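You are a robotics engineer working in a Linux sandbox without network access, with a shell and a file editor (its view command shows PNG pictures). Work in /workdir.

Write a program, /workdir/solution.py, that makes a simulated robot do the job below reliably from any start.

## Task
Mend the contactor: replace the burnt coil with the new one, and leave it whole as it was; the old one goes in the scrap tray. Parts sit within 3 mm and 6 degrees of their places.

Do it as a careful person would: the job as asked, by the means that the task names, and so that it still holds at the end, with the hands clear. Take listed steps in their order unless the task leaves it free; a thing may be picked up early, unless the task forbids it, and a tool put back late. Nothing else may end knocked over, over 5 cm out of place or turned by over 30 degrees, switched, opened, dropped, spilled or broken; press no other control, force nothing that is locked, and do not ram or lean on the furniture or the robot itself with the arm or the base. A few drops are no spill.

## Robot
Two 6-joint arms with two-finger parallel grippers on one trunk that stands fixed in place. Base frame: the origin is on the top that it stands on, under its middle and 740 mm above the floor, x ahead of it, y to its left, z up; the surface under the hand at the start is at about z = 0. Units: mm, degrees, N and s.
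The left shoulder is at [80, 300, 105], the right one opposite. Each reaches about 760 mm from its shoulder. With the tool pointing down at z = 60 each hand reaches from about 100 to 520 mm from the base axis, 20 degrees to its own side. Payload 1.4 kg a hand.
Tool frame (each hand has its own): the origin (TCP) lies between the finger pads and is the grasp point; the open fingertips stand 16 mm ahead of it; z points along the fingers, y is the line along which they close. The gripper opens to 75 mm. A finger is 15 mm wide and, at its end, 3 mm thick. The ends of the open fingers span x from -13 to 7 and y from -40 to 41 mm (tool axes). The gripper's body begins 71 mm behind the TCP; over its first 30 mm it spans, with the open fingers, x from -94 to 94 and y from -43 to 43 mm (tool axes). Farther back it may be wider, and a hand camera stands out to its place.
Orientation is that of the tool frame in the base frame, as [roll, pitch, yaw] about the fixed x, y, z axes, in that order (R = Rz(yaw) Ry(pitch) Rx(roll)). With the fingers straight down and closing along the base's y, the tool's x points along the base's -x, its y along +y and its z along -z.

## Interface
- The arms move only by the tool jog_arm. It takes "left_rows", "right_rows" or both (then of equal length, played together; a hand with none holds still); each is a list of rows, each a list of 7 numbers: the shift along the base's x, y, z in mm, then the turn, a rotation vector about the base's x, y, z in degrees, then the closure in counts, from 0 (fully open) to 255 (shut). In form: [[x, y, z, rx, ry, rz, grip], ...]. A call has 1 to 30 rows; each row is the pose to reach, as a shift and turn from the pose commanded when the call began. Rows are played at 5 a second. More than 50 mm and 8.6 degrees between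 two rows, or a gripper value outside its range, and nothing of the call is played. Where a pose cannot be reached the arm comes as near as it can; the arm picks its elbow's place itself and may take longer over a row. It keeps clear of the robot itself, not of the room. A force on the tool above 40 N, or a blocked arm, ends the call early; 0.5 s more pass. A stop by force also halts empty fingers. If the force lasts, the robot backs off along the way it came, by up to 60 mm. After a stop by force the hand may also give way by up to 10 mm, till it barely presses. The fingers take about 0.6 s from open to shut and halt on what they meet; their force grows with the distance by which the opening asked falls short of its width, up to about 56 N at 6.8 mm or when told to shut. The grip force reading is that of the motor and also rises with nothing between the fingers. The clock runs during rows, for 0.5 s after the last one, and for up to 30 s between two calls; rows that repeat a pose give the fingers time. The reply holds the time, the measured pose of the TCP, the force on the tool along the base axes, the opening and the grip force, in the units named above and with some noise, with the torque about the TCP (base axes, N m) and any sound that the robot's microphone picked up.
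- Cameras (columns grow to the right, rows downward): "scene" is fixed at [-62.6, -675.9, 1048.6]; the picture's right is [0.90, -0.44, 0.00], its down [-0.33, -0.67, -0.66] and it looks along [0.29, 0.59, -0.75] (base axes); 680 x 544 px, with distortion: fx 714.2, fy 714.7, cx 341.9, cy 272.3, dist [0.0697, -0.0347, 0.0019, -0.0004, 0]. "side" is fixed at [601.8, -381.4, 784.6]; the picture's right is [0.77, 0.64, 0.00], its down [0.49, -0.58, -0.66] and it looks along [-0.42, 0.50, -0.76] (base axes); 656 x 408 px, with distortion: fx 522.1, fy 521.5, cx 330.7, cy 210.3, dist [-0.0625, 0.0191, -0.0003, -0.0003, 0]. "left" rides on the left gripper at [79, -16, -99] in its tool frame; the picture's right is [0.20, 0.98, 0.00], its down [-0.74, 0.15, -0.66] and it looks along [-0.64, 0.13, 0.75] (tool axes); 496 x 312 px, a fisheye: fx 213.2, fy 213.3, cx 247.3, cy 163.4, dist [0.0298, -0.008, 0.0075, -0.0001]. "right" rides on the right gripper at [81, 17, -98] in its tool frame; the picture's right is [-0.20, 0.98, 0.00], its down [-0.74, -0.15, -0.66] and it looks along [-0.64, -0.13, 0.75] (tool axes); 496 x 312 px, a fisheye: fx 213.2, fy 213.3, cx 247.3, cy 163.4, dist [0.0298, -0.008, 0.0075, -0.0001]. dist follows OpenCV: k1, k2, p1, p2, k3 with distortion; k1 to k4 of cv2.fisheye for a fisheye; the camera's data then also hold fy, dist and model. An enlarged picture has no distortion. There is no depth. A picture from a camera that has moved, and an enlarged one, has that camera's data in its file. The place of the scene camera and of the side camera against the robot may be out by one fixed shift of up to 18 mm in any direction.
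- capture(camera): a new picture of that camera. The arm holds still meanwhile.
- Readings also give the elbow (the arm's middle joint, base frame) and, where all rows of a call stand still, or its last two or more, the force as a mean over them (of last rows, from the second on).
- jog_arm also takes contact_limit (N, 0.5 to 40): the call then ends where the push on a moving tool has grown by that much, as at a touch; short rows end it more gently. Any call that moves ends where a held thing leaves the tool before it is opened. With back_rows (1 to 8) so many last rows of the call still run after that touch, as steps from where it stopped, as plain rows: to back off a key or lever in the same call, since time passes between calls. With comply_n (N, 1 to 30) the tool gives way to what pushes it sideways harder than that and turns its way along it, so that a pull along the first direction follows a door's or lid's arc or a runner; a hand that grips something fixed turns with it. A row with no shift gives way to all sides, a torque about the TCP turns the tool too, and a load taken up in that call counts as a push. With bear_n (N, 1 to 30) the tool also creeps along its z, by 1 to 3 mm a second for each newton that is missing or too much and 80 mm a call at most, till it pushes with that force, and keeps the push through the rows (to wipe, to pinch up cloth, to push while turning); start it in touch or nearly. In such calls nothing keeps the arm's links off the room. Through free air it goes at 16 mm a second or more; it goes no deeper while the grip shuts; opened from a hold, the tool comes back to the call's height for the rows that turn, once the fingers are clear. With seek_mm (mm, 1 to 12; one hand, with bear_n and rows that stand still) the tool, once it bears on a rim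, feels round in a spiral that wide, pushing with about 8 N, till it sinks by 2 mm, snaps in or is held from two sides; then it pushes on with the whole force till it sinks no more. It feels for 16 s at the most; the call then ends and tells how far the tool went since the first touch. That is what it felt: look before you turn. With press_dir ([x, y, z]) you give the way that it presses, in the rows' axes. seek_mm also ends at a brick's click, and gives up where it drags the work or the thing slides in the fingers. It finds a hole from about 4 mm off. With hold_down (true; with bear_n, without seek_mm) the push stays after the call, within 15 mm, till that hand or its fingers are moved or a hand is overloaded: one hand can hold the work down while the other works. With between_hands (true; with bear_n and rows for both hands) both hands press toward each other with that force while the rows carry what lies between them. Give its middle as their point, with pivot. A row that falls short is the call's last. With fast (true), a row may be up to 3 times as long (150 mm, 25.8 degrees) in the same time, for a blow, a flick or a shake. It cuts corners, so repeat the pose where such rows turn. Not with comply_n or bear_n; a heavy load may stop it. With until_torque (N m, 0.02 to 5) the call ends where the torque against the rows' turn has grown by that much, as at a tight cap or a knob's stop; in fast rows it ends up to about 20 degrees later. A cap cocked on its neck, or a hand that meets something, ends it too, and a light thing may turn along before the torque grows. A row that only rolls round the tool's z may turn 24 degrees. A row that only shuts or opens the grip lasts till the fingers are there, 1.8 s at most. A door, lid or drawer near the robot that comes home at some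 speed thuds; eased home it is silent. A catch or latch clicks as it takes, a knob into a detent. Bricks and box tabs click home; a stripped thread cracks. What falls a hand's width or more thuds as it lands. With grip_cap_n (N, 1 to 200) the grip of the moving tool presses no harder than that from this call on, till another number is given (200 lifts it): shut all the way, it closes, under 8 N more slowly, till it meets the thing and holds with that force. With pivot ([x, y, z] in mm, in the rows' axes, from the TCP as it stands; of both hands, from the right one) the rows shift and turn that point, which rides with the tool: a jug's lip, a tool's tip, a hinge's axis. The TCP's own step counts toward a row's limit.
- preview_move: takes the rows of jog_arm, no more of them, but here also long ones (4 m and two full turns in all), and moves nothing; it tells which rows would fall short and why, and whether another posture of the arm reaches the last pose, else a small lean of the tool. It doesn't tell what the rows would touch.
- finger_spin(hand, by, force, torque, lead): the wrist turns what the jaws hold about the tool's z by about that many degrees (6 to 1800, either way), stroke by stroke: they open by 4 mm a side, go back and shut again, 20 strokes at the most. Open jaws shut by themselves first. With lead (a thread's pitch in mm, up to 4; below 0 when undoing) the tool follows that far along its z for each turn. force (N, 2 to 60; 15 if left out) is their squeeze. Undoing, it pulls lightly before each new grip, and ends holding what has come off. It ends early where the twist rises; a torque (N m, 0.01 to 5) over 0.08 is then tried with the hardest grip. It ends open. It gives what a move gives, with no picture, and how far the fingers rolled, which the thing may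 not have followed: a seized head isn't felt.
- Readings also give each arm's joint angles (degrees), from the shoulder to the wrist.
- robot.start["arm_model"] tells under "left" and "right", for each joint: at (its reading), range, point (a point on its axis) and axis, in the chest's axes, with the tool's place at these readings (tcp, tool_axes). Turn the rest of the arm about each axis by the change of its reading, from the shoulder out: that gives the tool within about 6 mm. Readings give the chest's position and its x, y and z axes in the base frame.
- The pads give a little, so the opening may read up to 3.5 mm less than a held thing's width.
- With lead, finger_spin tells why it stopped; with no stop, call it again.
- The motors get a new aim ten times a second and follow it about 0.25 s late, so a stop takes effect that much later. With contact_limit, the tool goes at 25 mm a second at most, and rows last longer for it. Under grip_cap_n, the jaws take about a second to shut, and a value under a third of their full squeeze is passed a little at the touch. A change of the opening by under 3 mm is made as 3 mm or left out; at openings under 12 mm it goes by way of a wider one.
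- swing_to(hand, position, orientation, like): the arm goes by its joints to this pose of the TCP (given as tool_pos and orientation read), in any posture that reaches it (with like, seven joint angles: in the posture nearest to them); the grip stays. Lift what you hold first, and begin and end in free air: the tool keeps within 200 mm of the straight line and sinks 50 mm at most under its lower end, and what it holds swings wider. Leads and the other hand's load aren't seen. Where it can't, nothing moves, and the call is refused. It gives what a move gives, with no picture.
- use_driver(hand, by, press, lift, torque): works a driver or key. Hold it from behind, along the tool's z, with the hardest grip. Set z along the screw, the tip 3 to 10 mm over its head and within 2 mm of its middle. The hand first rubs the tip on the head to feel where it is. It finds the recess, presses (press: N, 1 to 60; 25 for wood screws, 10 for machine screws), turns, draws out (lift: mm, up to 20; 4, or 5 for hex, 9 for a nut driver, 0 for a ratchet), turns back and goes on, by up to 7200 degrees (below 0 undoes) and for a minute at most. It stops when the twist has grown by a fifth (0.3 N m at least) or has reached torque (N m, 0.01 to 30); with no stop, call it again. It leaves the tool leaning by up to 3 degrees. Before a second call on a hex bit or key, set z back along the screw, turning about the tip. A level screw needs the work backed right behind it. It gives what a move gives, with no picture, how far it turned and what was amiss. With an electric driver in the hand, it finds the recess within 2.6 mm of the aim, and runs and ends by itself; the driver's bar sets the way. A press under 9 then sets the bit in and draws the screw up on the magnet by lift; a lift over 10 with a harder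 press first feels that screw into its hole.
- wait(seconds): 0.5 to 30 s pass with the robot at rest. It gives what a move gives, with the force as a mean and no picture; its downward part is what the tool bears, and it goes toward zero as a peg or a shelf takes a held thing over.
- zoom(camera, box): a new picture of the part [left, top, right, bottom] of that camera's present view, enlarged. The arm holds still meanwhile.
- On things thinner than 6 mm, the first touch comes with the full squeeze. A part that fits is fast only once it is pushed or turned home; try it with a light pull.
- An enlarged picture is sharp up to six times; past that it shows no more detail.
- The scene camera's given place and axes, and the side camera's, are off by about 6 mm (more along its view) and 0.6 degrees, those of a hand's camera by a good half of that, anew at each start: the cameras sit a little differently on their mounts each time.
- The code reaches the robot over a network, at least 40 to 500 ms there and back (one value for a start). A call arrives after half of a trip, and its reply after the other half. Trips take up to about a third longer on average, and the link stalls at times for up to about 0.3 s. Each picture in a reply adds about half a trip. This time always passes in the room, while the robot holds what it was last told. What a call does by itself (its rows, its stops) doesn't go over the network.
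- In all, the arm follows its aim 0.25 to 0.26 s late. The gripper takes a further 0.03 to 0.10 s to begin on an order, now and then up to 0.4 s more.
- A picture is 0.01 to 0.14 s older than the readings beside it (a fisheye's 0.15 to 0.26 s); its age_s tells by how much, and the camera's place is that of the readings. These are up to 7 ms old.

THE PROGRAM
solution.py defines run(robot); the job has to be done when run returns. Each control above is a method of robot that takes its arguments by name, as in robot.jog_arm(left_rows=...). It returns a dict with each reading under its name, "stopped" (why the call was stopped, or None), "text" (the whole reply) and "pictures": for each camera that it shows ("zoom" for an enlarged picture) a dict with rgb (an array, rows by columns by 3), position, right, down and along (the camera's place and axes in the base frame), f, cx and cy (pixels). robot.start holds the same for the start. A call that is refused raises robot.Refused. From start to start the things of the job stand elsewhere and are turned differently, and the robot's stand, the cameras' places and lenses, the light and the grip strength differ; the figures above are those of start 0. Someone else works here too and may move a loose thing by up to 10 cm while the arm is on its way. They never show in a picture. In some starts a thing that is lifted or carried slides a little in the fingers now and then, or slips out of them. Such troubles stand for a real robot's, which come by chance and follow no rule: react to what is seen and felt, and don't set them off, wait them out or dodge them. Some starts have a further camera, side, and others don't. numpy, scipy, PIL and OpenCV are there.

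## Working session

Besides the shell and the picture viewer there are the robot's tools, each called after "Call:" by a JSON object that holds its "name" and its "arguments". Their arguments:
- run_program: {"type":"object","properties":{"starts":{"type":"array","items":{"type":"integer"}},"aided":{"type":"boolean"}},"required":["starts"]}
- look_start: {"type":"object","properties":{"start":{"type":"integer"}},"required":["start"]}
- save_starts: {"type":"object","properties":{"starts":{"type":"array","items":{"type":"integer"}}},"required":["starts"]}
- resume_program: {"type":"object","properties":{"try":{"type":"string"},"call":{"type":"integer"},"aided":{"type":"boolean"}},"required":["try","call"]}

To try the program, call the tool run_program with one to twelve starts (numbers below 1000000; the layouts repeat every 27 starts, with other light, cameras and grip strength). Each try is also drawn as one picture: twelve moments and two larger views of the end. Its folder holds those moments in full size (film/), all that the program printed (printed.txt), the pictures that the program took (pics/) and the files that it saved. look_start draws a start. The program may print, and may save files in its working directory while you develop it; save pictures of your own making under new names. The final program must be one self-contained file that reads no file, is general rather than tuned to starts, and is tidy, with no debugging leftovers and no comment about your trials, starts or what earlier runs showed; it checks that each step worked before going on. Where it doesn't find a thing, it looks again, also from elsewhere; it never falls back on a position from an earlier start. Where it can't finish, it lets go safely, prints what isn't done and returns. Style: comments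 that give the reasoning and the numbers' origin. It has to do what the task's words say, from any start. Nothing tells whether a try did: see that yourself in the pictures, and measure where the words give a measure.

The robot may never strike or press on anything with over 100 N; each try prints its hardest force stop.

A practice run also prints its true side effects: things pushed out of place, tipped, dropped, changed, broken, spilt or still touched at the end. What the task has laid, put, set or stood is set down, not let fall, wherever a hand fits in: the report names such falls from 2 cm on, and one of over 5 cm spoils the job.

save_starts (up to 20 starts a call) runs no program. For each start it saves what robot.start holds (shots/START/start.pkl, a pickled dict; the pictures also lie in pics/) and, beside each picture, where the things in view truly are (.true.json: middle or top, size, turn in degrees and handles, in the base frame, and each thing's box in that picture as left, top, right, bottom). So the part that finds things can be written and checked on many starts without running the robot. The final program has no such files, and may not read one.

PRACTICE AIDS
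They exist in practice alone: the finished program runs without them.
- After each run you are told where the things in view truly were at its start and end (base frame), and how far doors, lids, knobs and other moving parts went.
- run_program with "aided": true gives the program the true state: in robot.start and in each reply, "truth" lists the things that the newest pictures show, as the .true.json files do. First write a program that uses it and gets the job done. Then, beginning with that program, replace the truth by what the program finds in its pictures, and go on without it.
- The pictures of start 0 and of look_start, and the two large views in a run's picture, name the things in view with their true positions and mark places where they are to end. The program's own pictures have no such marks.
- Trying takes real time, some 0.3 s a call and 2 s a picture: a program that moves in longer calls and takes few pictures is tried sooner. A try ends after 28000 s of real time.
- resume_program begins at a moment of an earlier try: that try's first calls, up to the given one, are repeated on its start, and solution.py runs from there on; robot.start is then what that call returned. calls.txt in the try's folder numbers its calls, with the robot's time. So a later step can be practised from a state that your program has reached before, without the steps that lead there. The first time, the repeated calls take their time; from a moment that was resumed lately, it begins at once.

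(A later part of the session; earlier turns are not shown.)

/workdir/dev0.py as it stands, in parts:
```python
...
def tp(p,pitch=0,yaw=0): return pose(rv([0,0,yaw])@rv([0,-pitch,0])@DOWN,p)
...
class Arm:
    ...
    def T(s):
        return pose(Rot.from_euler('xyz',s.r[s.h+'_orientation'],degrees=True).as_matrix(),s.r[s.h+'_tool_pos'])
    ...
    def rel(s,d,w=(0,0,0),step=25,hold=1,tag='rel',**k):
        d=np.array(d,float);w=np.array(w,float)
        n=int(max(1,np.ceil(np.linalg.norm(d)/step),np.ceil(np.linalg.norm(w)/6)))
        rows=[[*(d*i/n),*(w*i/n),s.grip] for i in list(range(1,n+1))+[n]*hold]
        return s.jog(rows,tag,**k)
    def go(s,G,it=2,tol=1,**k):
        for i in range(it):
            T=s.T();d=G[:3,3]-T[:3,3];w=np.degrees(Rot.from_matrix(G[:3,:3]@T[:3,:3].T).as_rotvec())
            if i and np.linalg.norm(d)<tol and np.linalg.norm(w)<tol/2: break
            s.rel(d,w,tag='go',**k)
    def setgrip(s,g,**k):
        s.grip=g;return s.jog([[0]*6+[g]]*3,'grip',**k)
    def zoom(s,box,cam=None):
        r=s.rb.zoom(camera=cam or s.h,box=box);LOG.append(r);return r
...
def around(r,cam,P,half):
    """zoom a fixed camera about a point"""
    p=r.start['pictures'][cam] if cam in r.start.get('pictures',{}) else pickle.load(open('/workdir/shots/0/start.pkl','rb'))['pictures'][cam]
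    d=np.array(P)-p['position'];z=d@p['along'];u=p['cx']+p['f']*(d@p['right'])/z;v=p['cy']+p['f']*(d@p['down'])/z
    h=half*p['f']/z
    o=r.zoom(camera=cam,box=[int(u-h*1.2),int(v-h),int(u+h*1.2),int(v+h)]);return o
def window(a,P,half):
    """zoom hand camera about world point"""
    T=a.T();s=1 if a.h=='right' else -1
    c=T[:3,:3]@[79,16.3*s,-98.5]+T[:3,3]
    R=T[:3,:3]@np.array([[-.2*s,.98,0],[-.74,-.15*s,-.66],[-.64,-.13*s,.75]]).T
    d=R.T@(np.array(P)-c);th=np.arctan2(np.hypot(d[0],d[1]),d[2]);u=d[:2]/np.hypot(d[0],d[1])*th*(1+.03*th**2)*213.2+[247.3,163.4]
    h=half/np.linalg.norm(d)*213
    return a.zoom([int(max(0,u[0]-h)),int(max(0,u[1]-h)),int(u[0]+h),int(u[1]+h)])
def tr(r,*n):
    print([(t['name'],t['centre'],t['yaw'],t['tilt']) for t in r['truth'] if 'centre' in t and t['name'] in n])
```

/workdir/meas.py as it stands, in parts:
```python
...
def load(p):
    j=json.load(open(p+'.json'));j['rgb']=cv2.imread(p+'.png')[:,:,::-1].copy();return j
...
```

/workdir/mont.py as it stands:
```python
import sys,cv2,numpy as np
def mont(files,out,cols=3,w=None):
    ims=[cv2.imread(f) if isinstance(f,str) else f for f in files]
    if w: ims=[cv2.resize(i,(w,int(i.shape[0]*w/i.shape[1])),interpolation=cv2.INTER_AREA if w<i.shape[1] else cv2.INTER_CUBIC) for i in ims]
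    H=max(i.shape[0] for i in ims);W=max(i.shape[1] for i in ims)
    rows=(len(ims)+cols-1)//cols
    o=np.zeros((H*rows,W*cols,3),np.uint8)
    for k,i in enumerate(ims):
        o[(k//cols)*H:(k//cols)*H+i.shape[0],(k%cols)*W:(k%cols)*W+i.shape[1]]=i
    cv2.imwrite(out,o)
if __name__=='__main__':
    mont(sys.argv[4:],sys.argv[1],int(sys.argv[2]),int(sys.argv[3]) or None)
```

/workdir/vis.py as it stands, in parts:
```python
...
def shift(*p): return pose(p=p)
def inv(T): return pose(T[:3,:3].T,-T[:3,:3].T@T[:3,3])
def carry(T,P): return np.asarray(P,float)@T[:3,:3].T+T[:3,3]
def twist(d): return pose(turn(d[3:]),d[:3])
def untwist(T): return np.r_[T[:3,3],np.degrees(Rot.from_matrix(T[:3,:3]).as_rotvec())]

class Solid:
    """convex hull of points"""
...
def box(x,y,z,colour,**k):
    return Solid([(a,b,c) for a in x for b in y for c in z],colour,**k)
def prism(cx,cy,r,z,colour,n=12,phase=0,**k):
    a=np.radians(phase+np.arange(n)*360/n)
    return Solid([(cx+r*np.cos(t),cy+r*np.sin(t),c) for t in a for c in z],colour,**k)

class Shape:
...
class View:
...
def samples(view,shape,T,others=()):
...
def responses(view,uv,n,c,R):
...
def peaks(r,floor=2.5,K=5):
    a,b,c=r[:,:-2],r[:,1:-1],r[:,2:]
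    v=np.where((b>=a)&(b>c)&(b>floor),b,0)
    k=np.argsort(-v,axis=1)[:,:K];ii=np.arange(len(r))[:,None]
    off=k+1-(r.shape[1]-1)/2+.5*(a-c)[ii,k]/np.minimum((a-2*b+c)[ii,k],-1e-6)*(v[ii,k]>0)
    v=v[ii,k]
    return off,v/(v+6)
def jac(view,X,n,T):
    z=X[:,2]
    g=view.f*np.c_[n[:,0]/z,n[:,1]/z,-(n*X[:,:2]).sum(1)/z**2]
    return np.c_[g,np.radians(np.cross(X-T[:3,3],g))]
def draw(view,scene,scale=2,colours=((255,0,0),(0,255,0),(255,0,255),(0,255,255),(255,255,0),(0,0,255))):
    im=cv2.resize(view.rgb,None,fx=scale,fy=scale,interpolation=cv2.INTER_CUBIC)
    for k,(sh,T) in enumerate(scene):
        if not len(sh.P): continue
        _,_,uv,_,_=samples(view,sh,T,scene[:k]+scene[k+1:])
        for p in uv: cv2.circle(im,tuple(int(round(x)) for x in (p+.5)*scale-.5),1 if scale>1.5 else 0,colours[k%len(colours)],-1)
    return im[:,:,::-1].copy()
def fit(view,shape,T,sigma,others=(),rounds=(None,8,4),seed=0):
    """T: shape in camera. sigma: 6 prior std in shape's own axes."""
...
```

```bash
cd /workdir; head -5 runs/005_start0/printed.txt | cut -c1-200;ls runs/005_start0/pics/*.png | xargs -n1 basename | tr '\n' ' '; tail -1 runs/005_start0/calls.txt; python3 mont.py v/a.png 4 496 $(ls runs/005_start0/pics/*zoom.png | tail -20 | grep -v 045_ )
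```

```text
go t 36.1 p [266.1, 331.5, 121.3] o [-179.6, 18.0, -179.7] F [0.1, -2.1, -1.8] w 55.7 55.7 stop None []
go t 37.3 p [271.8, 329.7, 86.7] o [-179.7, 18.3, 179.4] F [-1.2, 0.7, 0.1] w 55.7 55.9 stop None []
go t 38.3 p [270.0, 330.2, 84.1] o [-179.8, 17.9, 179.9] F [0.0, 1.1, -0.1] w 55.7 55.8 stop None []
rel t 40.6 p [269.5, 329.8, 69.7] o [-179.7, 18.1, 179.9] F [-1.9, 0.0, 0.5] w 55.7 56.4 stop stopped in row 8 (left hand): the force on the tool changed by as much as was asked; the commanded pose no
grip t 42.1 p [270.7, 329.4, 69.4] o [-179.7, 18.5, -179.9] F [0.0, 0.5, 0.7] w 74.8 0.2 stop None []
047_zoom.png 053_zoom.png 056_zoom.png 061_zoom.png 062_zoom.png 063_zoom.png 068_zoom.png 069_zoom.png 075_zoom.png 076_zoom.png 077_zoom.png 078_zoom.png 081_zoom.png 083_zoom.png 084_zoom.png 085_zoom.png 090_zoom.png 091_zoom.png 092_zoom.png 097_zoom.png 102_zoom.png 103_zoom.png 86 82.6 s zoom
```

View /workdir/v/a.png

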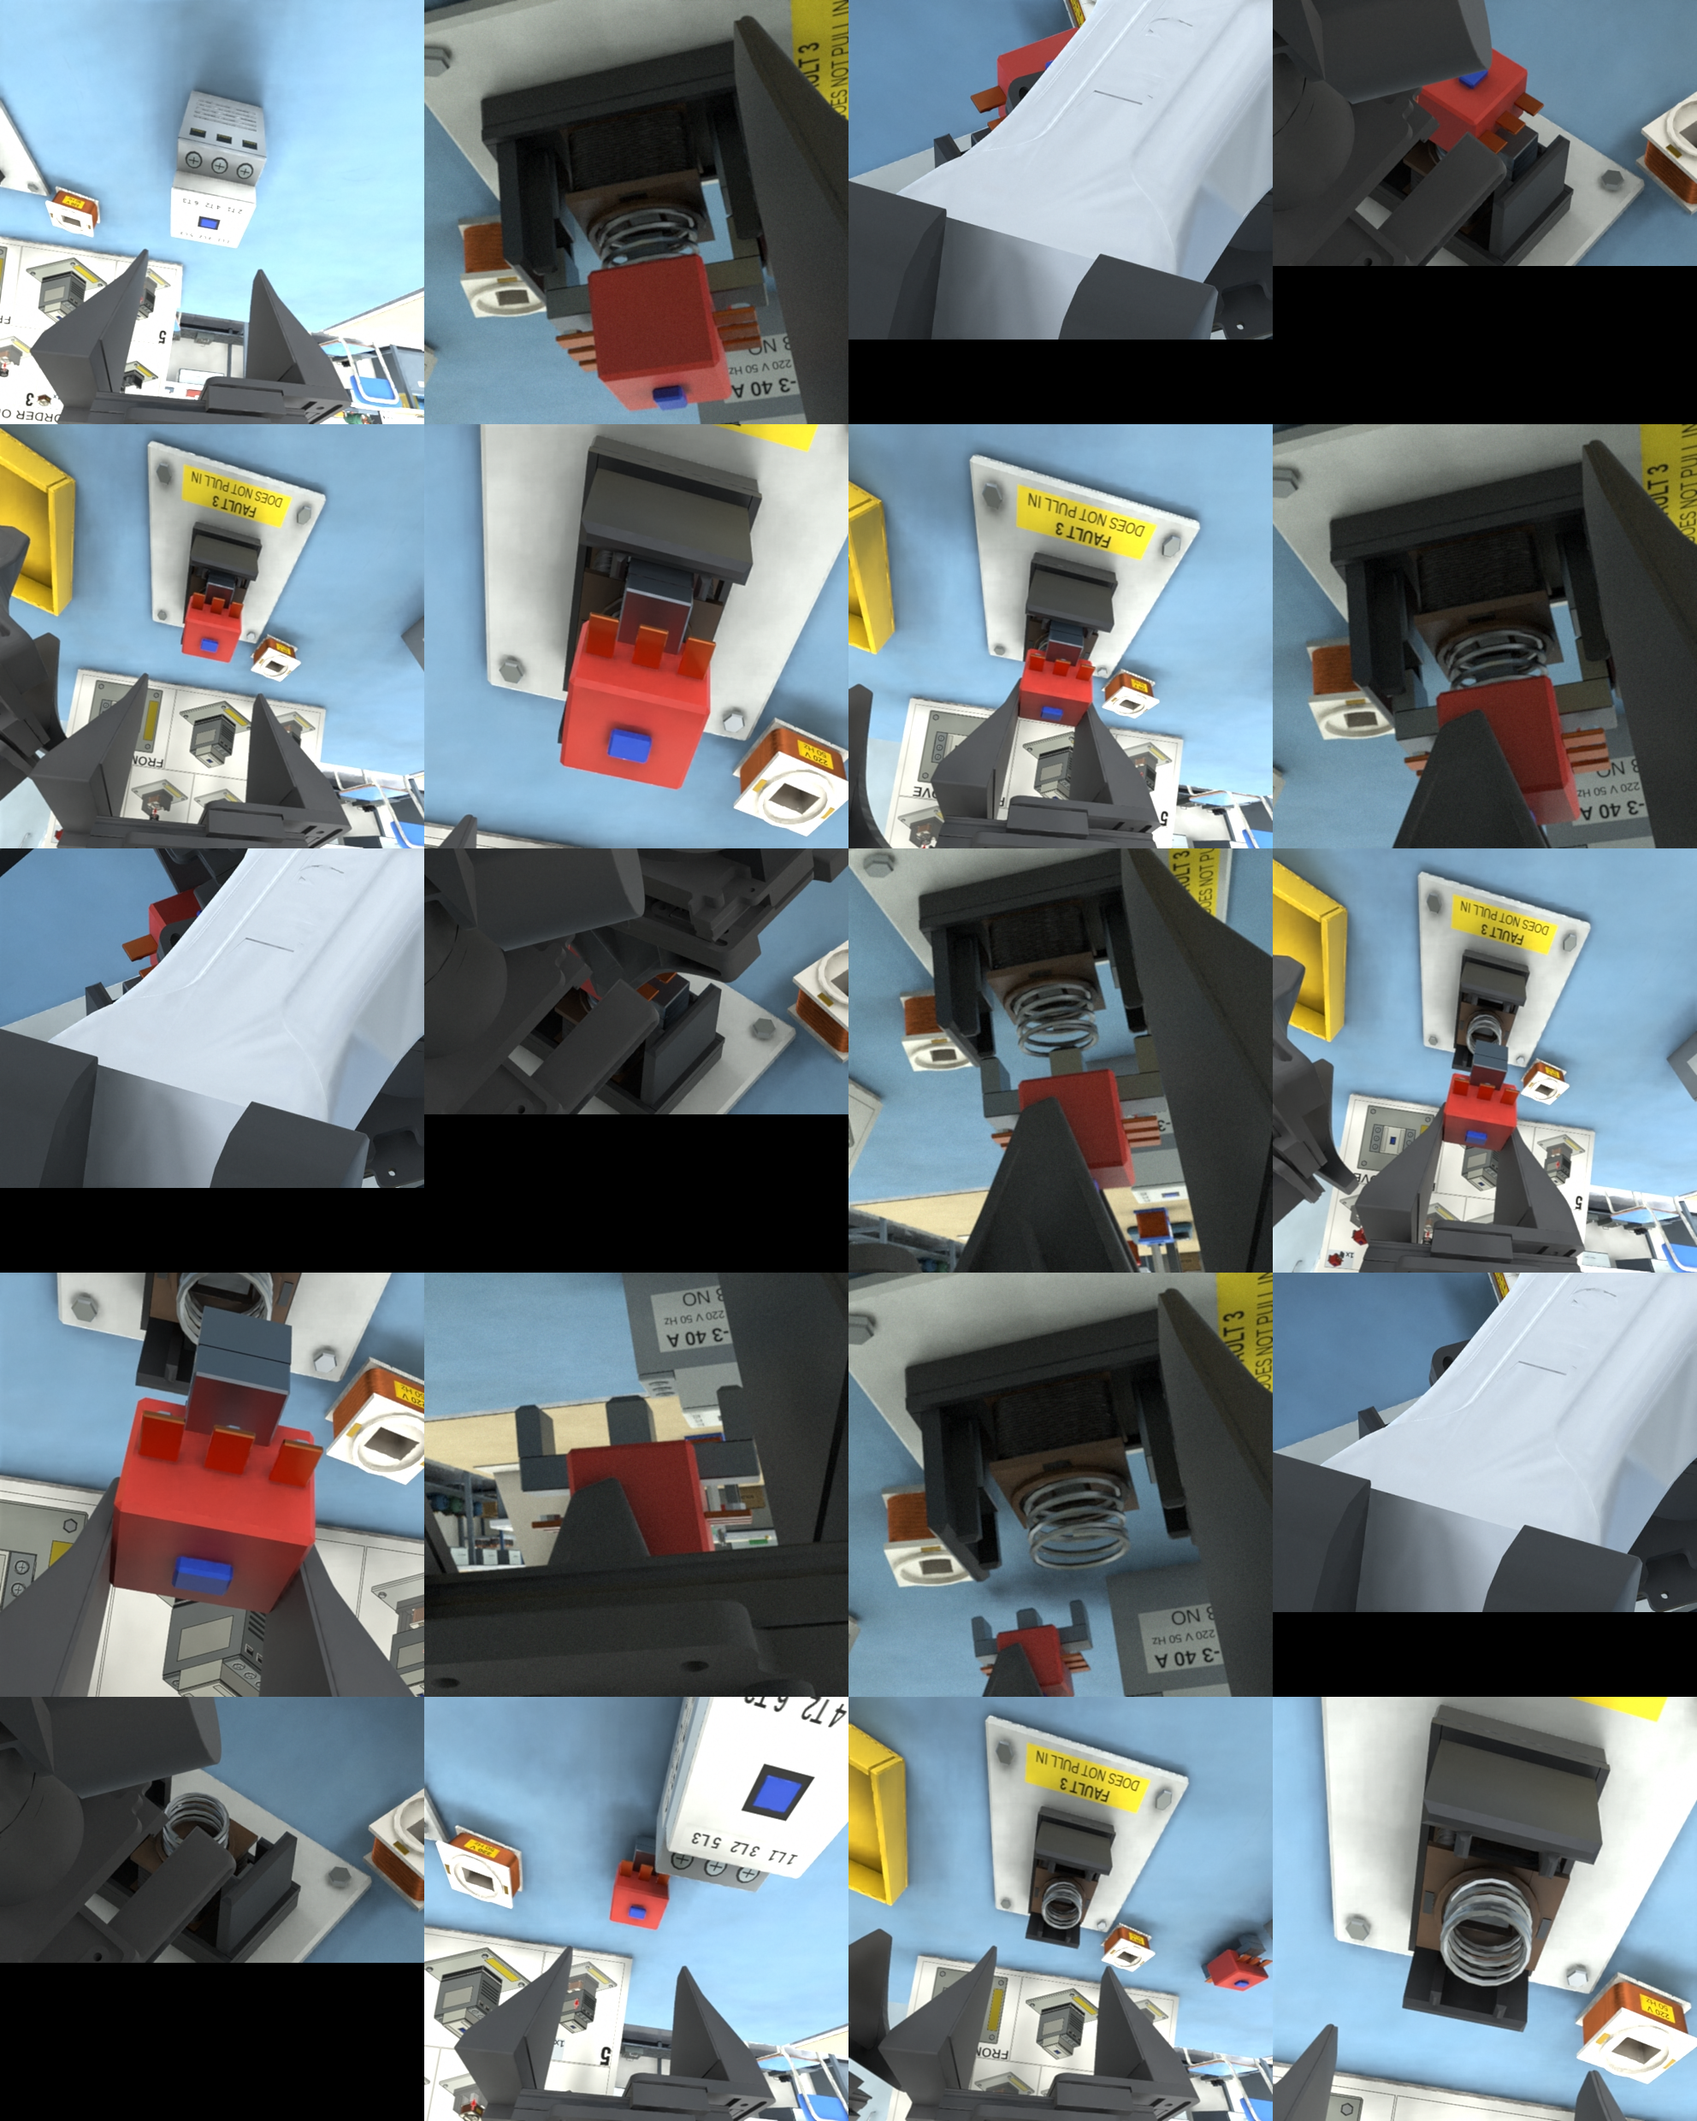

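```bash
cd /workdir; cat > solution.py <<'E'
import sys;sys.path.insert(0,'/workdir')
from dev0 import *
def run(robot):
    a=Arm(robot,'left',0);b=Arm(robot,'right')
    O=np.array([308,86,0])
    def mine(z):
        a.go(tp(O+[0,0,z],15));a.zoom([100,20,400,210]);window(a,O+[0,0,40],50)
    def obs(z=50): window(b,[300,80,z],45)
    a.grip=90
    a.go(tp(O+[0,0,68],15),it=3);a.zoom([100,20,400,210]);a.setgrip(255,grip_cap_n=15);a.zoom([100,20,400,210]);obs();window(a,a.T()[:3,3]-[0,0,10],35)
    a.rel([0,0,60],step=8);window(a,a.T()[:3,3]-[0,0,10],35);obs()
    a.go(tp([220,210,120],15),it=1);a.go(tp([220,210,35],15))
    a.rel([0,0,-25],step=3,contact_limit=3)
    a.setgrip(90,grip_cap_n=200);a.rel([0,0,70]);tr(window(a,[220,210,10],40),'return spring')
    a.go(tp(O+[0,60,130],15),it=1);mine(100)
    a.grip=30
    a.go(tp(O+[0,0,46],15),it=3);a.zoom([100,20,400,210]);a.setgrip(255);a.zoom([100,20,400,210]);obs()
    a.rel([0,0,25],step=4);obs();a.rel([0,0,55],step=8);a.zoom([100,20,400,210]);window(a,a.T()[:3,3]-[0,0,10],40);obs(40)
    a.go(tp([200,400,130],15),it=1);a.go(tp([200,400,40],15))
    a.rel([0,0,-25],step=3,contact_limit=4)
    a.setgrip(0);a.rel([0,0,90]);tr(a.zoom([100,20,400,210]),'burnt coil')
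    b.r=a.r
    b.go(tp([300,0,110],0,80));obs(35)
    b.go(tp([330,-250,130],10,20),it=1)
    around(robot,'scene',[300,60,35],50);around(robot,'side',[300,80,35],50)
    a.go(tp(O+[0,60,130],15),it=1);mine(100)
    a.go(tp(O+[40,0,90],0));a.zoom([100,0,400,210]);window(a,O+[0,0,40],50)
E
```

```text
(no output)
```

Call:
{"name": "resume_program", "arguments": {"try": "005_start0", "call": 86, "aided": true}}

```text
start 0: the program ran to its end; ended at 144 s after 57 calls; force stops 0; side effects: none; picture: runs/006_start0/film.png
truly, at the start (base frame, mm): new coil middle [371.0, 173.0, 16.0], turned 78.0 degrees; contactor cover middle [300.0, 80.0, 69.0], turned -90.0 degrees; scrap tray top [285.0, -127.0, 3.0], turned -109.0 degrees; scrap tray middle [285.0, -127.0, 18.0], turned -109.0 degrees; leaflet middle [567.0, 107.0, 133.0], turned -88.0 degrees; green coil middle [150.0, -380.0, 25.0], turned 9.0 degrees
truly, at the end (base frame, mm): new coil middle [371.0, 173.0, 16.0], turned 78.0 degrees; return spring middle [199.0, 404.0, 38.0], turned -80.0 degrees; contact carrier middle [356.0, 300.0, 25.0], turned -91.0 degrees; contactor cover middle [270.0, 317.0, 45.0], turned -84.0 degrees; burnt coil middle [198.0, 403.0, 16.0], turned -90.0 degrees; scrap tray top [285.0, -127.0, 3.0], turned -109.0 degrees; scrap tray middle [285.0, -127.0, 18.0], turned -109.0 degrees; leaflet middle [567.0, 107.0, 133.0], turned -88.0 degrees; green coil middle [150.0, -380.0, 25.0], turned 9.0 degrees
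16.0, 179.6] F [-1.6, 2.7, -0.8] w 48.2 0.1 stop None []
go t 104.9 p [305.3, 88.6, 101.0] o [179.4, 14.3, 179.7] F [-2.3, 2.1, -1.1] w 48.2 0.0 stop None []
go t 105.9 p [309.5, 84.8, 100.8] o [180.0, 15.0, 180.0] F [-1.4, 1.2, -0.2] w 48.2 0.1 stop None []
go t 107.7 p [313.6, 81.4, 50.4] o [-179.5, 15.8, -179.6] F [0.3, 0.4, 0.5] w 66.4 0.0 stop None []
go t 108.7 p [307.6, 86.9, 41.3] o [179.6, 14.7, -179.9] F [-1.1, 0.5, 0.3] w 66.4 0.1 stop None []
go t 109.7 p [307.3, 87.4, 41.5] o [179.5, 14.7, -180.0] F [1.4, -0.5, -0.4] w 66.4 0.1 stop None []
grip t 111.3 p [307.8, 85.9, 41.7] o [179.8, 14.9, 179.9] F [0.9, -0.6, -0.1] w 45.4 56.0 stop None []
rel t 113.9 p [307.6, 86.1, 62.8] o [179.4, 14.3, 179.8] F [0.6, -1.1, -2.5] w 45.4 55.6 stop None []
rel t 116.2 p [305.5, 88.4, 116.8] o [178.9, 13.7, 179.7] F [-0.1, 0.9, -1.7] w 45.4 55.3 stop None []
go t 120.4 p [198.9, 398.1, 134.8] o [-179.1, 15.7, -179.4] F [-0.4, -2.1, -2.0] w 45.4 55.6 stop None []
go t 122.0 p [201.0, 400.0, 45.9] o [-179.6, 15.9, 180.0] F [0.3, 0.3, 0.7] w 45.4 56.2 stop None []
go t 123.1 p [200.2, 399.4, 39.4] o [-179.9, 15.0, 179.6] F [1.3, 0.7, 0.5] w 45.4 56.1 stop None []
rel t 125.5 p [201.8, 399.0, 21.8] o [-179.9, 14.8, 179.5] F [-1.3, -0.8, -1.5] w 45.4 55.8 stop stopped in row 9 (left hand): the force on the tool changed by as much as was asked; the commanded pose now lies on the row's line, as far along as the tool got []
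grip t 127.0 p [203.9, 400.4, 22.3] o [179.7, 15.4, 179.5] F [0.3, 1.0, 0.0] w 75.0 0.1 stop None []
rel t 128.6 p [200.6, 398.0, 107.9] o [-179.7, 14.4, 179.7] F [-0.7, 0.6, -0.9] w 75.0 0.1 stop None []
[('burnt coil', [198.0, 403.0, 16.0], -90.0, 0)]
go t 130.6 p [300.8, -0.4, 111.6] o [179.9, 0.8, -99.5] F [-2.5, -3.6, -1.2] w 75.0 0.1 stop None []
go t 131.6 p [300.0, 0.5, 110.5] o [-179.9, 0.2, -100.4] F [-1.4, -2.8, -1.4] w 75.0 0.0 stop None []
go t 134.8 p [328.3, -252.4, 127.2] o [-179.7, 8.3, -159.7] F [1.4, 1.1, 0.7] w 75.0 0.1 stop None []
go t 138.2 p [307.6, 148.8, 131.6] o [179.7, 15.0, 179.6] F [-2.2, 1.2, -0.6] w 75.0 0.0 stop None []
go t 139.7 p [306.1, 89.1, 102.7] o [179.7, 14.8, 179.9] F [-2.7, 3.5, -1.3] w 75.0 0.0 stop None []
go t 140.7 p [309.4, 84.4, 101.3] o [-179.7, 15.4, -179.7] F [0.5, 0.4, 0.5] w 75.0 0.2 stop None []
go t 142.5 p [348.7, 85.3, 89.4] o [179.3, 0.8, -179.6] F [-2.6, 1.2, 0.0] w 75.0 0.0 stop None []
go t 143.5 p [349.0, 84.8, 89.7] o [-179.7, 0.1, -179.9] F [-3.2, 1.8, -0.6] w 75.0 0.0 stop None []
```

```bash
cd /workdir; head -13 runs/006_start0/printed.txt | cut -c1-200;ls runs/006_start0/pics/*.png | xargs -n1 basename | tr '\n' ' '; tail -1 runs/006_start0/calls.txt; P=runs/006_start0/pics; L=($(ls $P/*zoom.png | tail -24)); python3 mont.py v/a.png 4 450 ${L[1]} ${L[2]} ${L[3]} ${L[4]} ${L[9]} ${L[11]} ${L[12]} ${L[14]} ${L[15]} ${L[17]} ${L[18]} ${L[19]} ${L[21]} ${L[23]}; echo ${L[@]##*/}
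```

```text
go t 84.1 p [311.8, 82.9, 73.8] o [-179.4, 15.8, -179.5] F [-0.5, 0.6, 0.4] w 48.7 0.1 stop None []
go t 85.1 p [308.4, 85.8, 67.8] o [179.9, 15.0, -179.7] F [1.0, -1.0, 1.4] w 48.7 0.1 stop None []
grip t 87.9 p [316.5, 85.7, 68.5] o [179.7, 17.3, -179.3] F [1.5, -1.7, 1.4] w 15.7 0.2 stop stopped in row 1 (left hand): the held thing left the tool; the commanded pose is now the measured one []
rel t 90.8 p [316.2, 88.3, 120.2] o [178.7, 16.6, -179.7] F [0.5, 1.2, -0.9] w 0.0 42.7 stop None []
go t 93.4 p [223.0, 205.6, 126.1] o [-179.4, 16.0, -179.6] F [0.9, -2.4, 1.6] w 0.0 43.2 stop None []
go t 95.0 p [217.8, 210.7, 38.3] o [-179.6, 14.8, 179.9] F [-0.2, -1.0, 2.1] w 0.0 43.1 stop None []
go t 96.0 p [219.5, 210.3, 34.9] o [-179.8, 14.6, 179.9] F [-0.2, -0.2, -0.3] w 0.0 42.7 stop None []
rel t 98.5 p [219.5, 211.2, 15.6] o [-179.8, 14.8, -180.0] F [-1.3, 0.0, 0.3] w 0.0 43.3 stop stopped in row 9 (left hand): the force on the tool changed by as much as was asked; the commanded pose no
grip t 100.1 p [221.0, 206.3, 16.8] o [-178.3, 14.8, -179.6] F [-0.4, 0.2, -0.5] w 48.2 0.1 stop None []
rel t 101.5 p [215.8, 211.4, 81.1] o [-179.4, 13.5, -179.8] F [-0.4, -0.5, -0.9] w 48.2 0.1 stop None []
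[('return spring', [299.0, 80.0, 58.0], -78.0, 0)]
go t 103.5 p [307.5, 147.8, 132.8] o [-179.9, 16.0, 179.6] F [-1.6, 2.7, -0.8] w 48.2 0.1 stop None []
go t 104.9 p [305.3, 88.6, 101.0] o [179.4, 14.3, 179.7] F [-2.3, 2.1, -1.1] w 48.2 0.0 stop None []
105_zoom.png 109_zoom.png 111_zoom.png 112_zoom.png 113_zoom.png 116_zoom.png 117_zoom.png 126_zoom.png 130_zoom.png 131_zoom.png 136_zoom.png 138_zoom.png 139_zoom.png 142_zoom.png 144_zoom.png 145_zoom.png 146_zoom.png 155_zoom.png 158_zoom.png 161_zoom.png 162_zoom.png 166_zoom.png 167_zoom.png 171_zoom.png 172_zoom.png 143 143.8 s zoom
109_zoom.png 111_zoom.png 112_zoom.png 113_zoom.png 116_zoom.png 117_zoom.png 126_zoom.png 130_zoom.png 131_zoom.png 136_zoom.png 138_zoom.png 139_zoom.png 142_zoom.png 144_zoom.png 145_zoom.png 146_zoom.png 155_zoom.png 158_zoom.png 161_zoom.png 162_zoom.png 166_zoom.png 167_zoom.png 171_zoom.png 172_zoom.png
```

View /workdir/v/a.png

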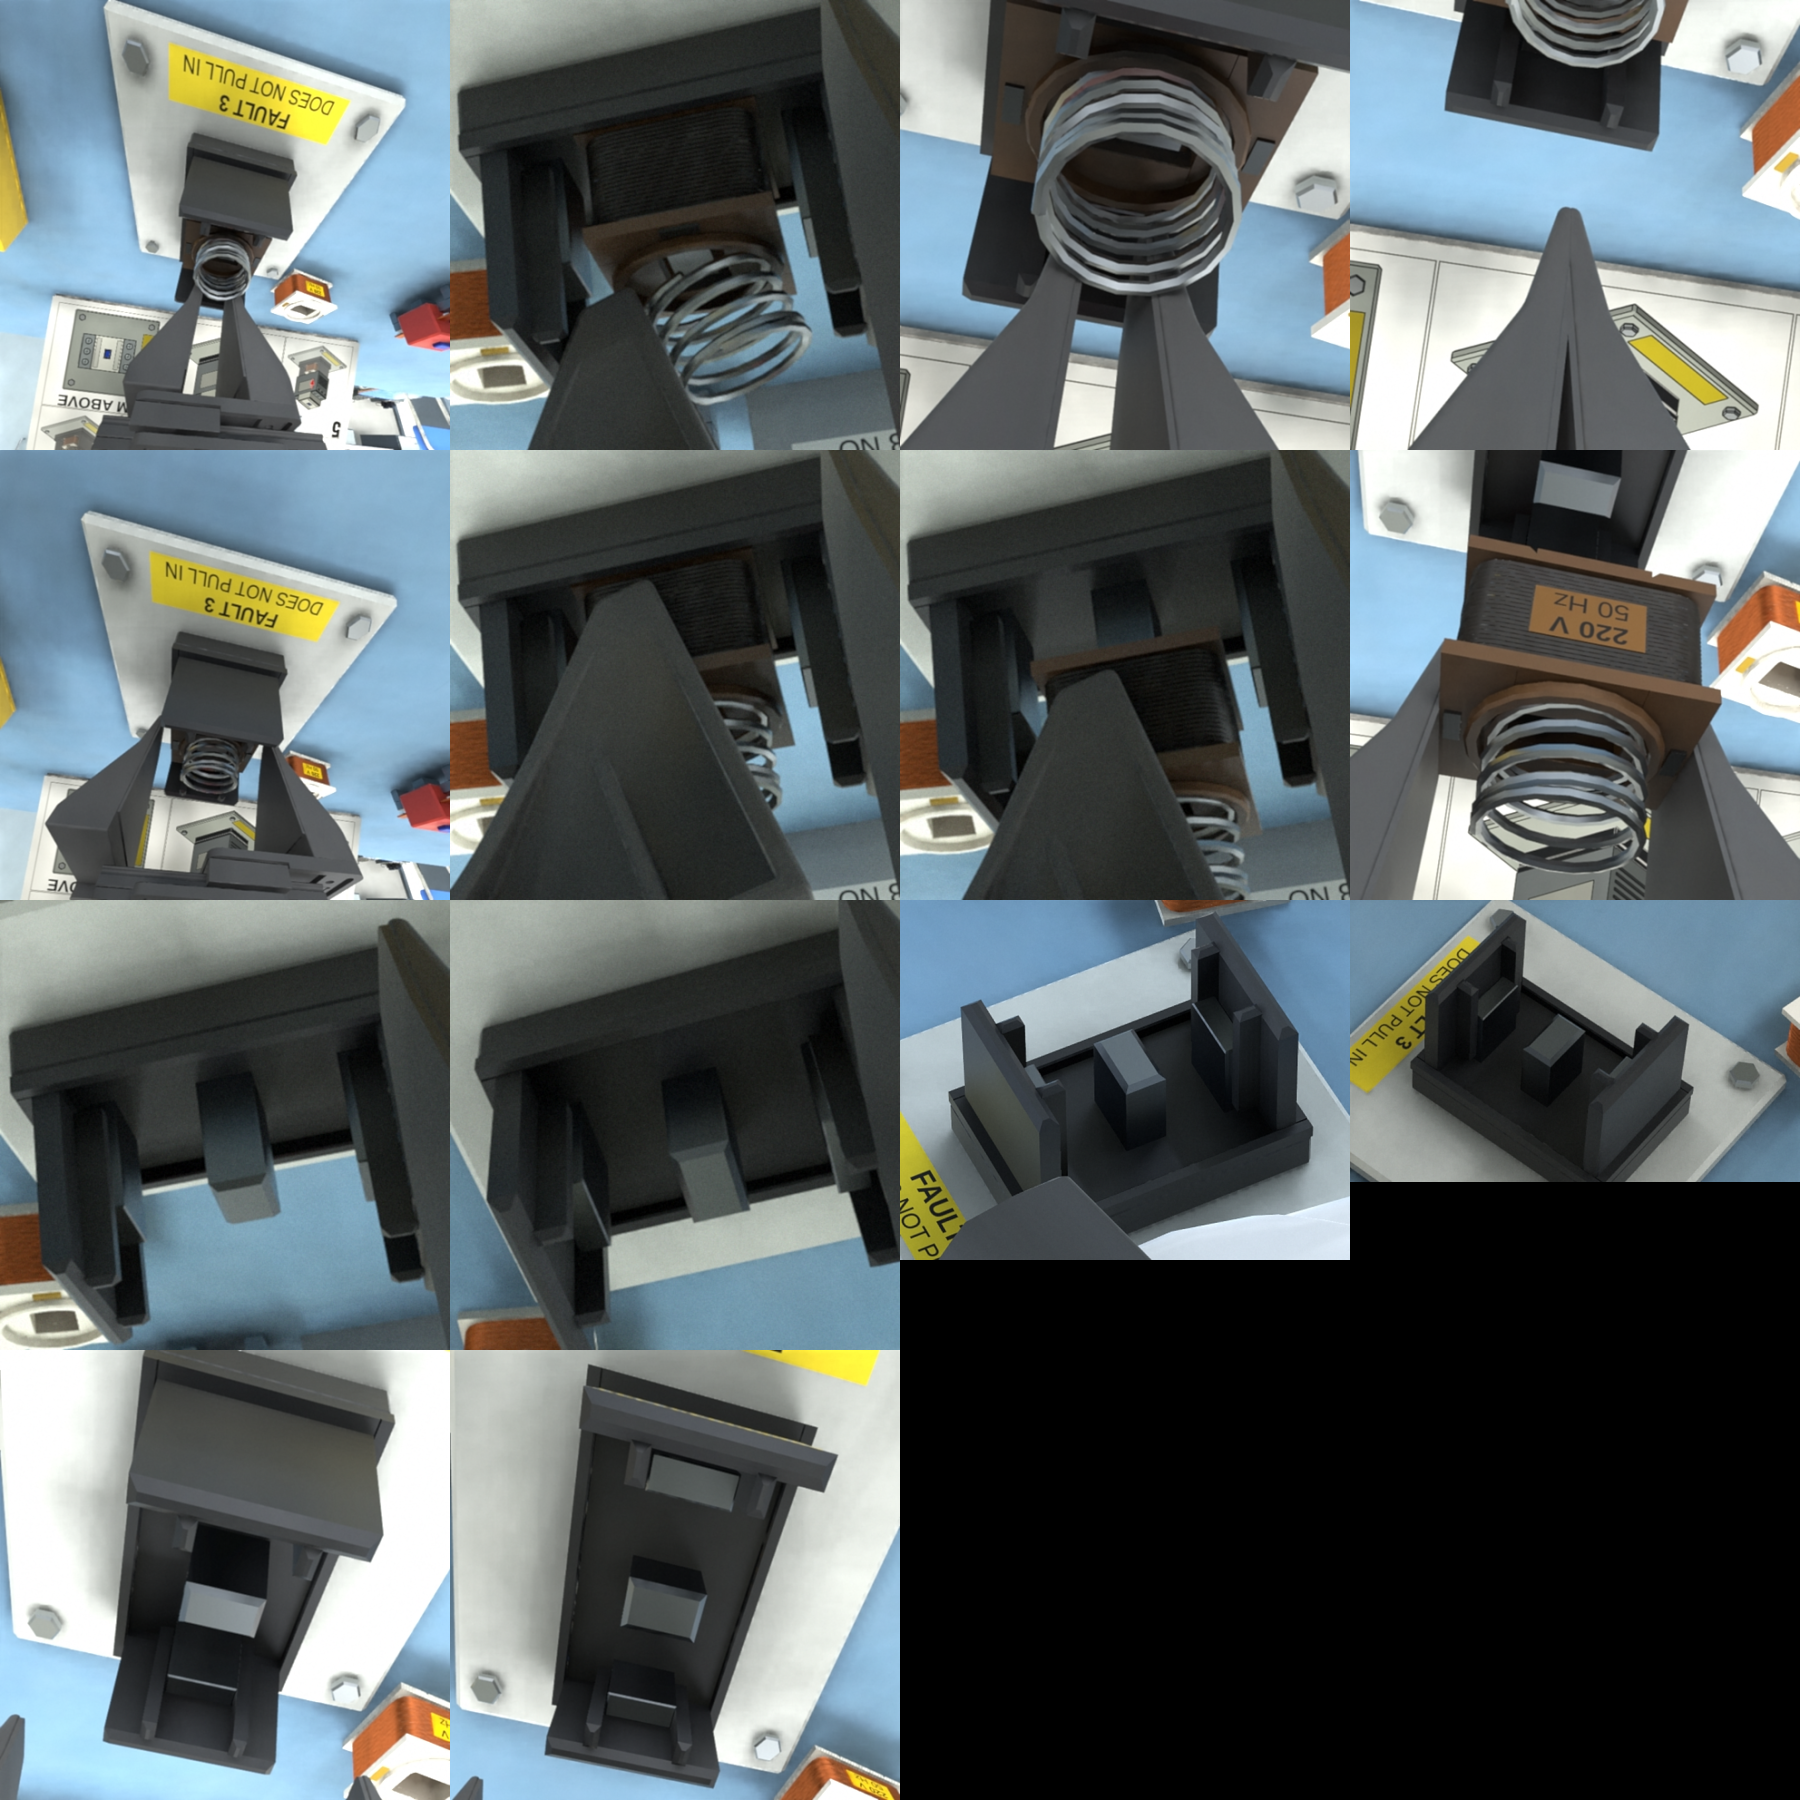

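```bash
cd /workdir; cat > models.py <<'E'
from vis import *
PL=(205,205,205);YE=(225,205,60);DK=(58,58,62);GR=(160,168,178);WH=(240,240,240);IR=(85,95,105);RED=(215,65,60);CU=(175,85,35);BL=(60,80,220);BO=(150,152,158)
def pm(a): return (-a,a)
def capped(x,y,z,c,colour,bottom=0,cy=None,**k):
    cy=c if cy is None else cy
    lv=[(z[0],bottom,bottom),(z[0]+bottom,0,0),(z[1]-max(c,cy),0,0),(z[1],c,cy)] if bottom else [(z[0],0,0),(z[1]-max(c,cy),0,0),(z[1],c,cy)]
    return Solid([(a,b,h) for h,e,g in lv for a in (x[0]+e,x[1]-e) for b in (y[0]+g,y[1]-g)],colour,**k)
def sx(s,a,b): return tuple(sorted((s*a,s*b)))
P0=dict(px0=-74,px1=60,py=64,pz=8,pb=1,lx0=-68,lx1=-51,ly=39.5,bx0=-62,bx1=48,by=52,br=6,bz=12,
 ax=41,ay=27,rx=42,ry=28,rz0=20,rz1=24,rt=2.5,wx0=32,wx1=38,wy=24,wz=62,wc=2,
 gx=25,gy0=11,gy1=14,gz=58,cx=6,cy=10,cz=46,cc=1.5,ox0=24,ox1=31,
 vx=42,vy=28,vz=69,tx=22,tz=89,hy=17,hw=5,hz0=53,hz1=62,sx=32.5,sy=17,sr=5.5,ix=6,iy=8,kx=28,kz0=24,kz1=57,
 ex=31,ey=10,ez0=13,ez1=24,lw=7,mx=6,qx=17,qy=20,qz0=14,qz1=47,qc=1.5,ux=3.5,uy=5.5,uz=50,tx1=28,ty=14,tw=4,tz0=33,tz1=34.5,
 fx=19,fy=23,ft=2,fz=28,nx=17,ny=21,nr=3,ox=7,oy=11,ro=18.5,ri=16.5,rz=31,jy=11,jz0=8,jz1=20)
def plate(p):
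    p=type('P',(),p)
    o=[capped((p.px0,p.px1),pm(p.py),(0,p.pz),p.pb,PL),box((p.lx0,p.lx1),pm(p.ly),(p.pz,p.pz+.05),YE)]
    o+=[prism(x,y,p.br,(p.pz,p.bz),BO,6,0) for x in(p.bx0,p.bx1) for y in pm(p.by)]
    o+=[box(pm(p.ax),pm(p.ay),(p.pz,p.rz0),DK)]
    for s in(-1,1): o+=[box(sx(s,p.rx-p.rt,p.rx),pm(p.ry),(p.rz0,p.rz1),DK),box(pm(p.rx-p.rt),sx(s,p.ry-p.rt,p.ry),(p.rz0,p.rz1),DK)]
    return o
def base(p):
    o=plate(p);p=type('P',(),p)
    for s in(-1,1):
        o+=[capped(sx(s,p.wx0,p.wx1),pm(p.wy),(p.rz0,p.wz),p.wc,DK,cy=0),box(sx(s,p.ox0,p.ox1),pm(p.cy),(p.rz0,p.cz),IR)]
        o+=[box(sx(s,p.gx,p.wx0),sx(t,p.gy0,p.gy1),(p.rz0,p.gz),DK) for t in(-1,1)]
    return o+[capped(pm(p.cx),pm(p.cy),(p.rz0,p.cz),p.cc,IR)]
def cover(p):
    p=type('P',(),p)
    o=[box(pm(p.vx),pm(p.vy),(0,p.vz),GR),box(pm(p.tx),pm(p.vy),(p.vz,p.tz),WH),box(pm(p.ix),pm(p.iy),(p.tz,p.tz+.05),DK)]
    for s in(-1,1):
        o+=[box(sx(s,p.vx,p.vx+.05),(k*p.hy-p.hw,k*p.hy+p.hw),(p.hz0,p.hz1),DK) for k in(-1,0,1)]
        o+=[prism(s*p.sx,k*p.sy,p.sr,(p.vz,p.vz+.05),DK,12) for k in(-1,0,1)]
        o+=[box(pm(p.kx),sx(s,p.vy,p.vy+.05),(p.kz0,p.kz1),(200,205,210))]
    return o
def carrier(p):
    p=type('P',(),p)
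    o=[box(pm(p.ex),pm(p.ey),(p.ez0,p.ez1),IR),box(pm(p.mx),pm(p.ey),(0,p.ez0),IR),capped(pm(p.qx),pm(p.qy),(p.qz0,p.qz1),p.qc,RED,bottom=p.qc),box(pm(p.ux),pm(p.uy),(p.qz1,p.uz),BL)]
    for s in(-1,1):
        o+=[box(sx(s,p.ex-p.lw,p.ex),pm(p.ey),(0,p.ez0),IR)]
        o+=[box(sx(s,p.qx,p.tx1),(k*p.ty-p.tw,k*p.ty+p.tw),(p.tz0,p.tz1),(160,60,30)) for k in(-1,0,1)]
    return o
def coil(p,fl=(235,232,225),wi=CU,la=YE):
    p=type('P',(),p)
    o=[box(pm(p.fx),pm(p.fy),z,fl) for z in((0,p.ft),(p.fz-p.ft,p.fz))]
    o+=[Solid([(s*(p.nx-a),t*(p.ny-b),z) for s in(-1,1) for t in(-1,1) for a,b in((0,p.nr*.6),(p.nr*.6,0)) for z in(p.ft,p.fz-p.ft)],wi)]
    o+=[box(pm(p.ox),pm(p.oy),(p.fz,p.fz+.05),tuple(.45*np.array(fl)))]
    o+=[box(sx(s,p.nx,p.nx+.05),pm(p.jy),(p.jz0,p.jz1),la) for s in(-1,1)]
    return o
def burnt(p): return coil(p,(115,80,58),(55,52,52),(175,120,55))
E
cat > ba.py <<'E'
from models import *;from meas import load;from mont import mont
import json,os
np.set_printoptions(precision=2,suppress=True,linewidth=200)
P=dict(P0)
if os.path.exists('dims.json'): P.update(json.load(open('dims.json')))
def bright(v,g=.6):
    w=View.__new__(View);w.__dict__=dict(v.__dict__);w.rgb=(255*(v.rgb/255)**g).astype(np.uint8);return w
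def adjust(items,free,Rs=(6,5,4,3,3)):
    """items: [view,[(builder,localT)...] (first rigid group), T, occluders]"""
    for R in Rs:
        B={b:Shape(b(P)) for it in items for b,_ in it[1]}
        def verts(b,p): return [s.pts for s in b(p)]
        dP={}
        for b,sh in B.items():
            V0=verts(b,P);D=[]
            for k in free:
                V=verts(b,{**P,k:P[k]+.01})
                D.append([((V[s][i]-V0[s][i])*(1-t)+(V[s][j]-V0[s][j])*t)/.01 for s,i,j,t in sh.I])
            dP[b]=np.array(D).reshape(len(free),-1,3)
        N=len(free);M=N+6*len(items);rows=[];obs=[]
        for m,it in enumerate(items):
            v,grp,T=it[:3];sc=[(B[b],T@L) for b,L in grp]+list(it[3] if len(it)>3 else [])
            for g,(b,L) in enumerate(grp):
                i,X,uv,n,c=samples(v,B[b],T@L,sc[:g]+sc[g+1:])
                if not len(i): continue
                J=np.zeros((len(i),M));j=jac(v,X,n,T)@np.kron(np.eye(2),T[:3,:3]);J[:,N+6*m:N+6*m+6]=j
                gl=jac(v,X,n,T)[:,:3]@(T@L)[:3,:3]
                J[:,:N]=np.einsum('knc,nc->nk',dP[b][:,i],gl)
                r=responses(v,uv,n,c,8);off,w=peaks(r,1.5,3);rows.append(J);obs.append((off,w))
        J=np.vstack(rows);off=np.vstack([o[0] for o in obs]);w=np.vstack([o[1] for o in obs]);u=np.zeros(M)
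        for s in np.geomspace(R/2.5,.9,6):
            p=w*np.exp(-.5*((off-(J@u)[:,None])/s)**2);tot=p.sum(1);W=tot/(tot+.1);d=(p*off).sum(1)/(tot+1e-9)
            H=J.T@(J*W[:,None])+np.diag([3.]*N+[.01]*(M-N));u=np.linalg.solve(H,J.T@(W*d))
        for k,x in zip(free,u): P[k]+=x
        for m,it in enumerate(items): it[2]=it[2]@twist(u[N+6*m:N+6*m+6])
    sd=np.sqrt(np.diag(np.linalg.inv(H)))
    print({k:(round(float(P[k]),2),round(float(s),2)) for k,s in zip(free,sd)})
    json.dump(P,open('dims.json','w'))
def locate(name,grp,at=shift(300,80,0),sig=[10,10,10,3,3,3],off=None):
    v=View(load('runs/'+name));T0=inv(v.T)@(at if off is None else shift(*off)@at)
    sol=[Solid(carry(L,s.pts),s.colour) for b,L in grp for s in b(P)]
    T,q,H=fit(v,Shape(sol),T0,sig,rounds=(None,None,8,4));print(name,round(q,2),untwist(inv(T0)@T))
    return [v,grp,T]
def show(items,out='v/a.png',cols=2,scale=2,g=.7):
    mont([draw(bright(it[0],g),[(Shape(b(P)),it[2]@L) for b,L in it[1]],scale*496/it[0].rgb.shape[1]) for it in items],out,cols)
I=np.eye(4)
E
cat > t2.py <<'E'
from ba import *
import pickle
G=[(plate,I),(cover,shift(0,0,24))]
its=[locate(n,G) for n in ['003_start0/pics/008_zoom','003_start0/pics/015_zoom','003_start0/pics/016_zoom','003_start0/pics/023_zoom','004_start0/pics/027_zoom','002_start0/pics/007_zoom']]
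its+=[locate('002_start0/pics/006_zoom',G,off=(0,-20,0),sig=[5,5,5,1,1,1])]
adjust(its,'px0 px1 py pz pb lx0 lx1 ly bx0 bx1 by br bz ax ay vz tx hy hw hz0 hz1 sx sy sr ix iy kx kz0 kz1'.split(),(6,5,4,3,3,3,3))
show([its[k] for k in(2,3,5,6)],scale=1.7,g=1)
E
rm -f dims.json; time python3 t2.py
```

```text
003_start0/pics/008_zoom 0.81 [ 3.91 10.82 -1.9   2.    1.32  0.55]
003_start0/pics/015_zoom 0.72 [ 4.9   8.63 -2.65  1.81  1.16  0.04]
003_start0/pics/016_zoom 0.73 [ 5.58  9.64 -3.53  2.1   1.49  0.62]
003_start0/pics/023_zoom 0.71 [ 6.07  7.48 -3.13  1.97  1.15  0.25]
004_start0/pics/027_zoom 0.73 [ 6.95  8.53 -3.    2.01  1.12  0.46]
002_start0/pics/007_zoom 0.74 [ -3.49 -11.09   1.14   0.25   0.5    0.21]
002_start0/pics/006_zoom 0.75 [-0.27 -0.55  0.55 -0.24 -0.03  0.24]
{'px0': (-74.63, 0.03), 'px1': (60.24, 0.05), 'py': (65.21, 0.02), 'pz': (8.02, 0.04), 'pb': (1.67, 0.02), 'lx0': (-69.82, 0.03), 'lx1': (-52.03, 0.03), 'ly': (39.86, 0.04), 'bx0': (-63.18, 0.05), 'bx1': (47.97, 0.07), 'by': (53.02, 0.04), 'br': (6.55, 0.03), 'bz': (9.13, 0.08), 'ax': (41.7, 0.04), 'ay': (27.48, 0.05), 'vz': (69.93, 0.03), 'tx': (22.6, 0.02), 'hy': (17.1, 0.03), 'hw': (5.0, 0.02), 'hz0': (52.16, 0.06), 'hz1': (60.32, 0.05), 'sx': (32.63, 0.03), 'sy': (17.05, 0.03), 'sr': (5.75, 0.02), 'ix': (5.62, 0.04), 'iy': (8.01, 0.03), 'kx': (28.09, 0.04), 'kz0': (23.54, 0.07), 'kz1': (55.76, 0.07)}
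real	0m13.265s
user	0m15.460s
sys	0m0.124s
```

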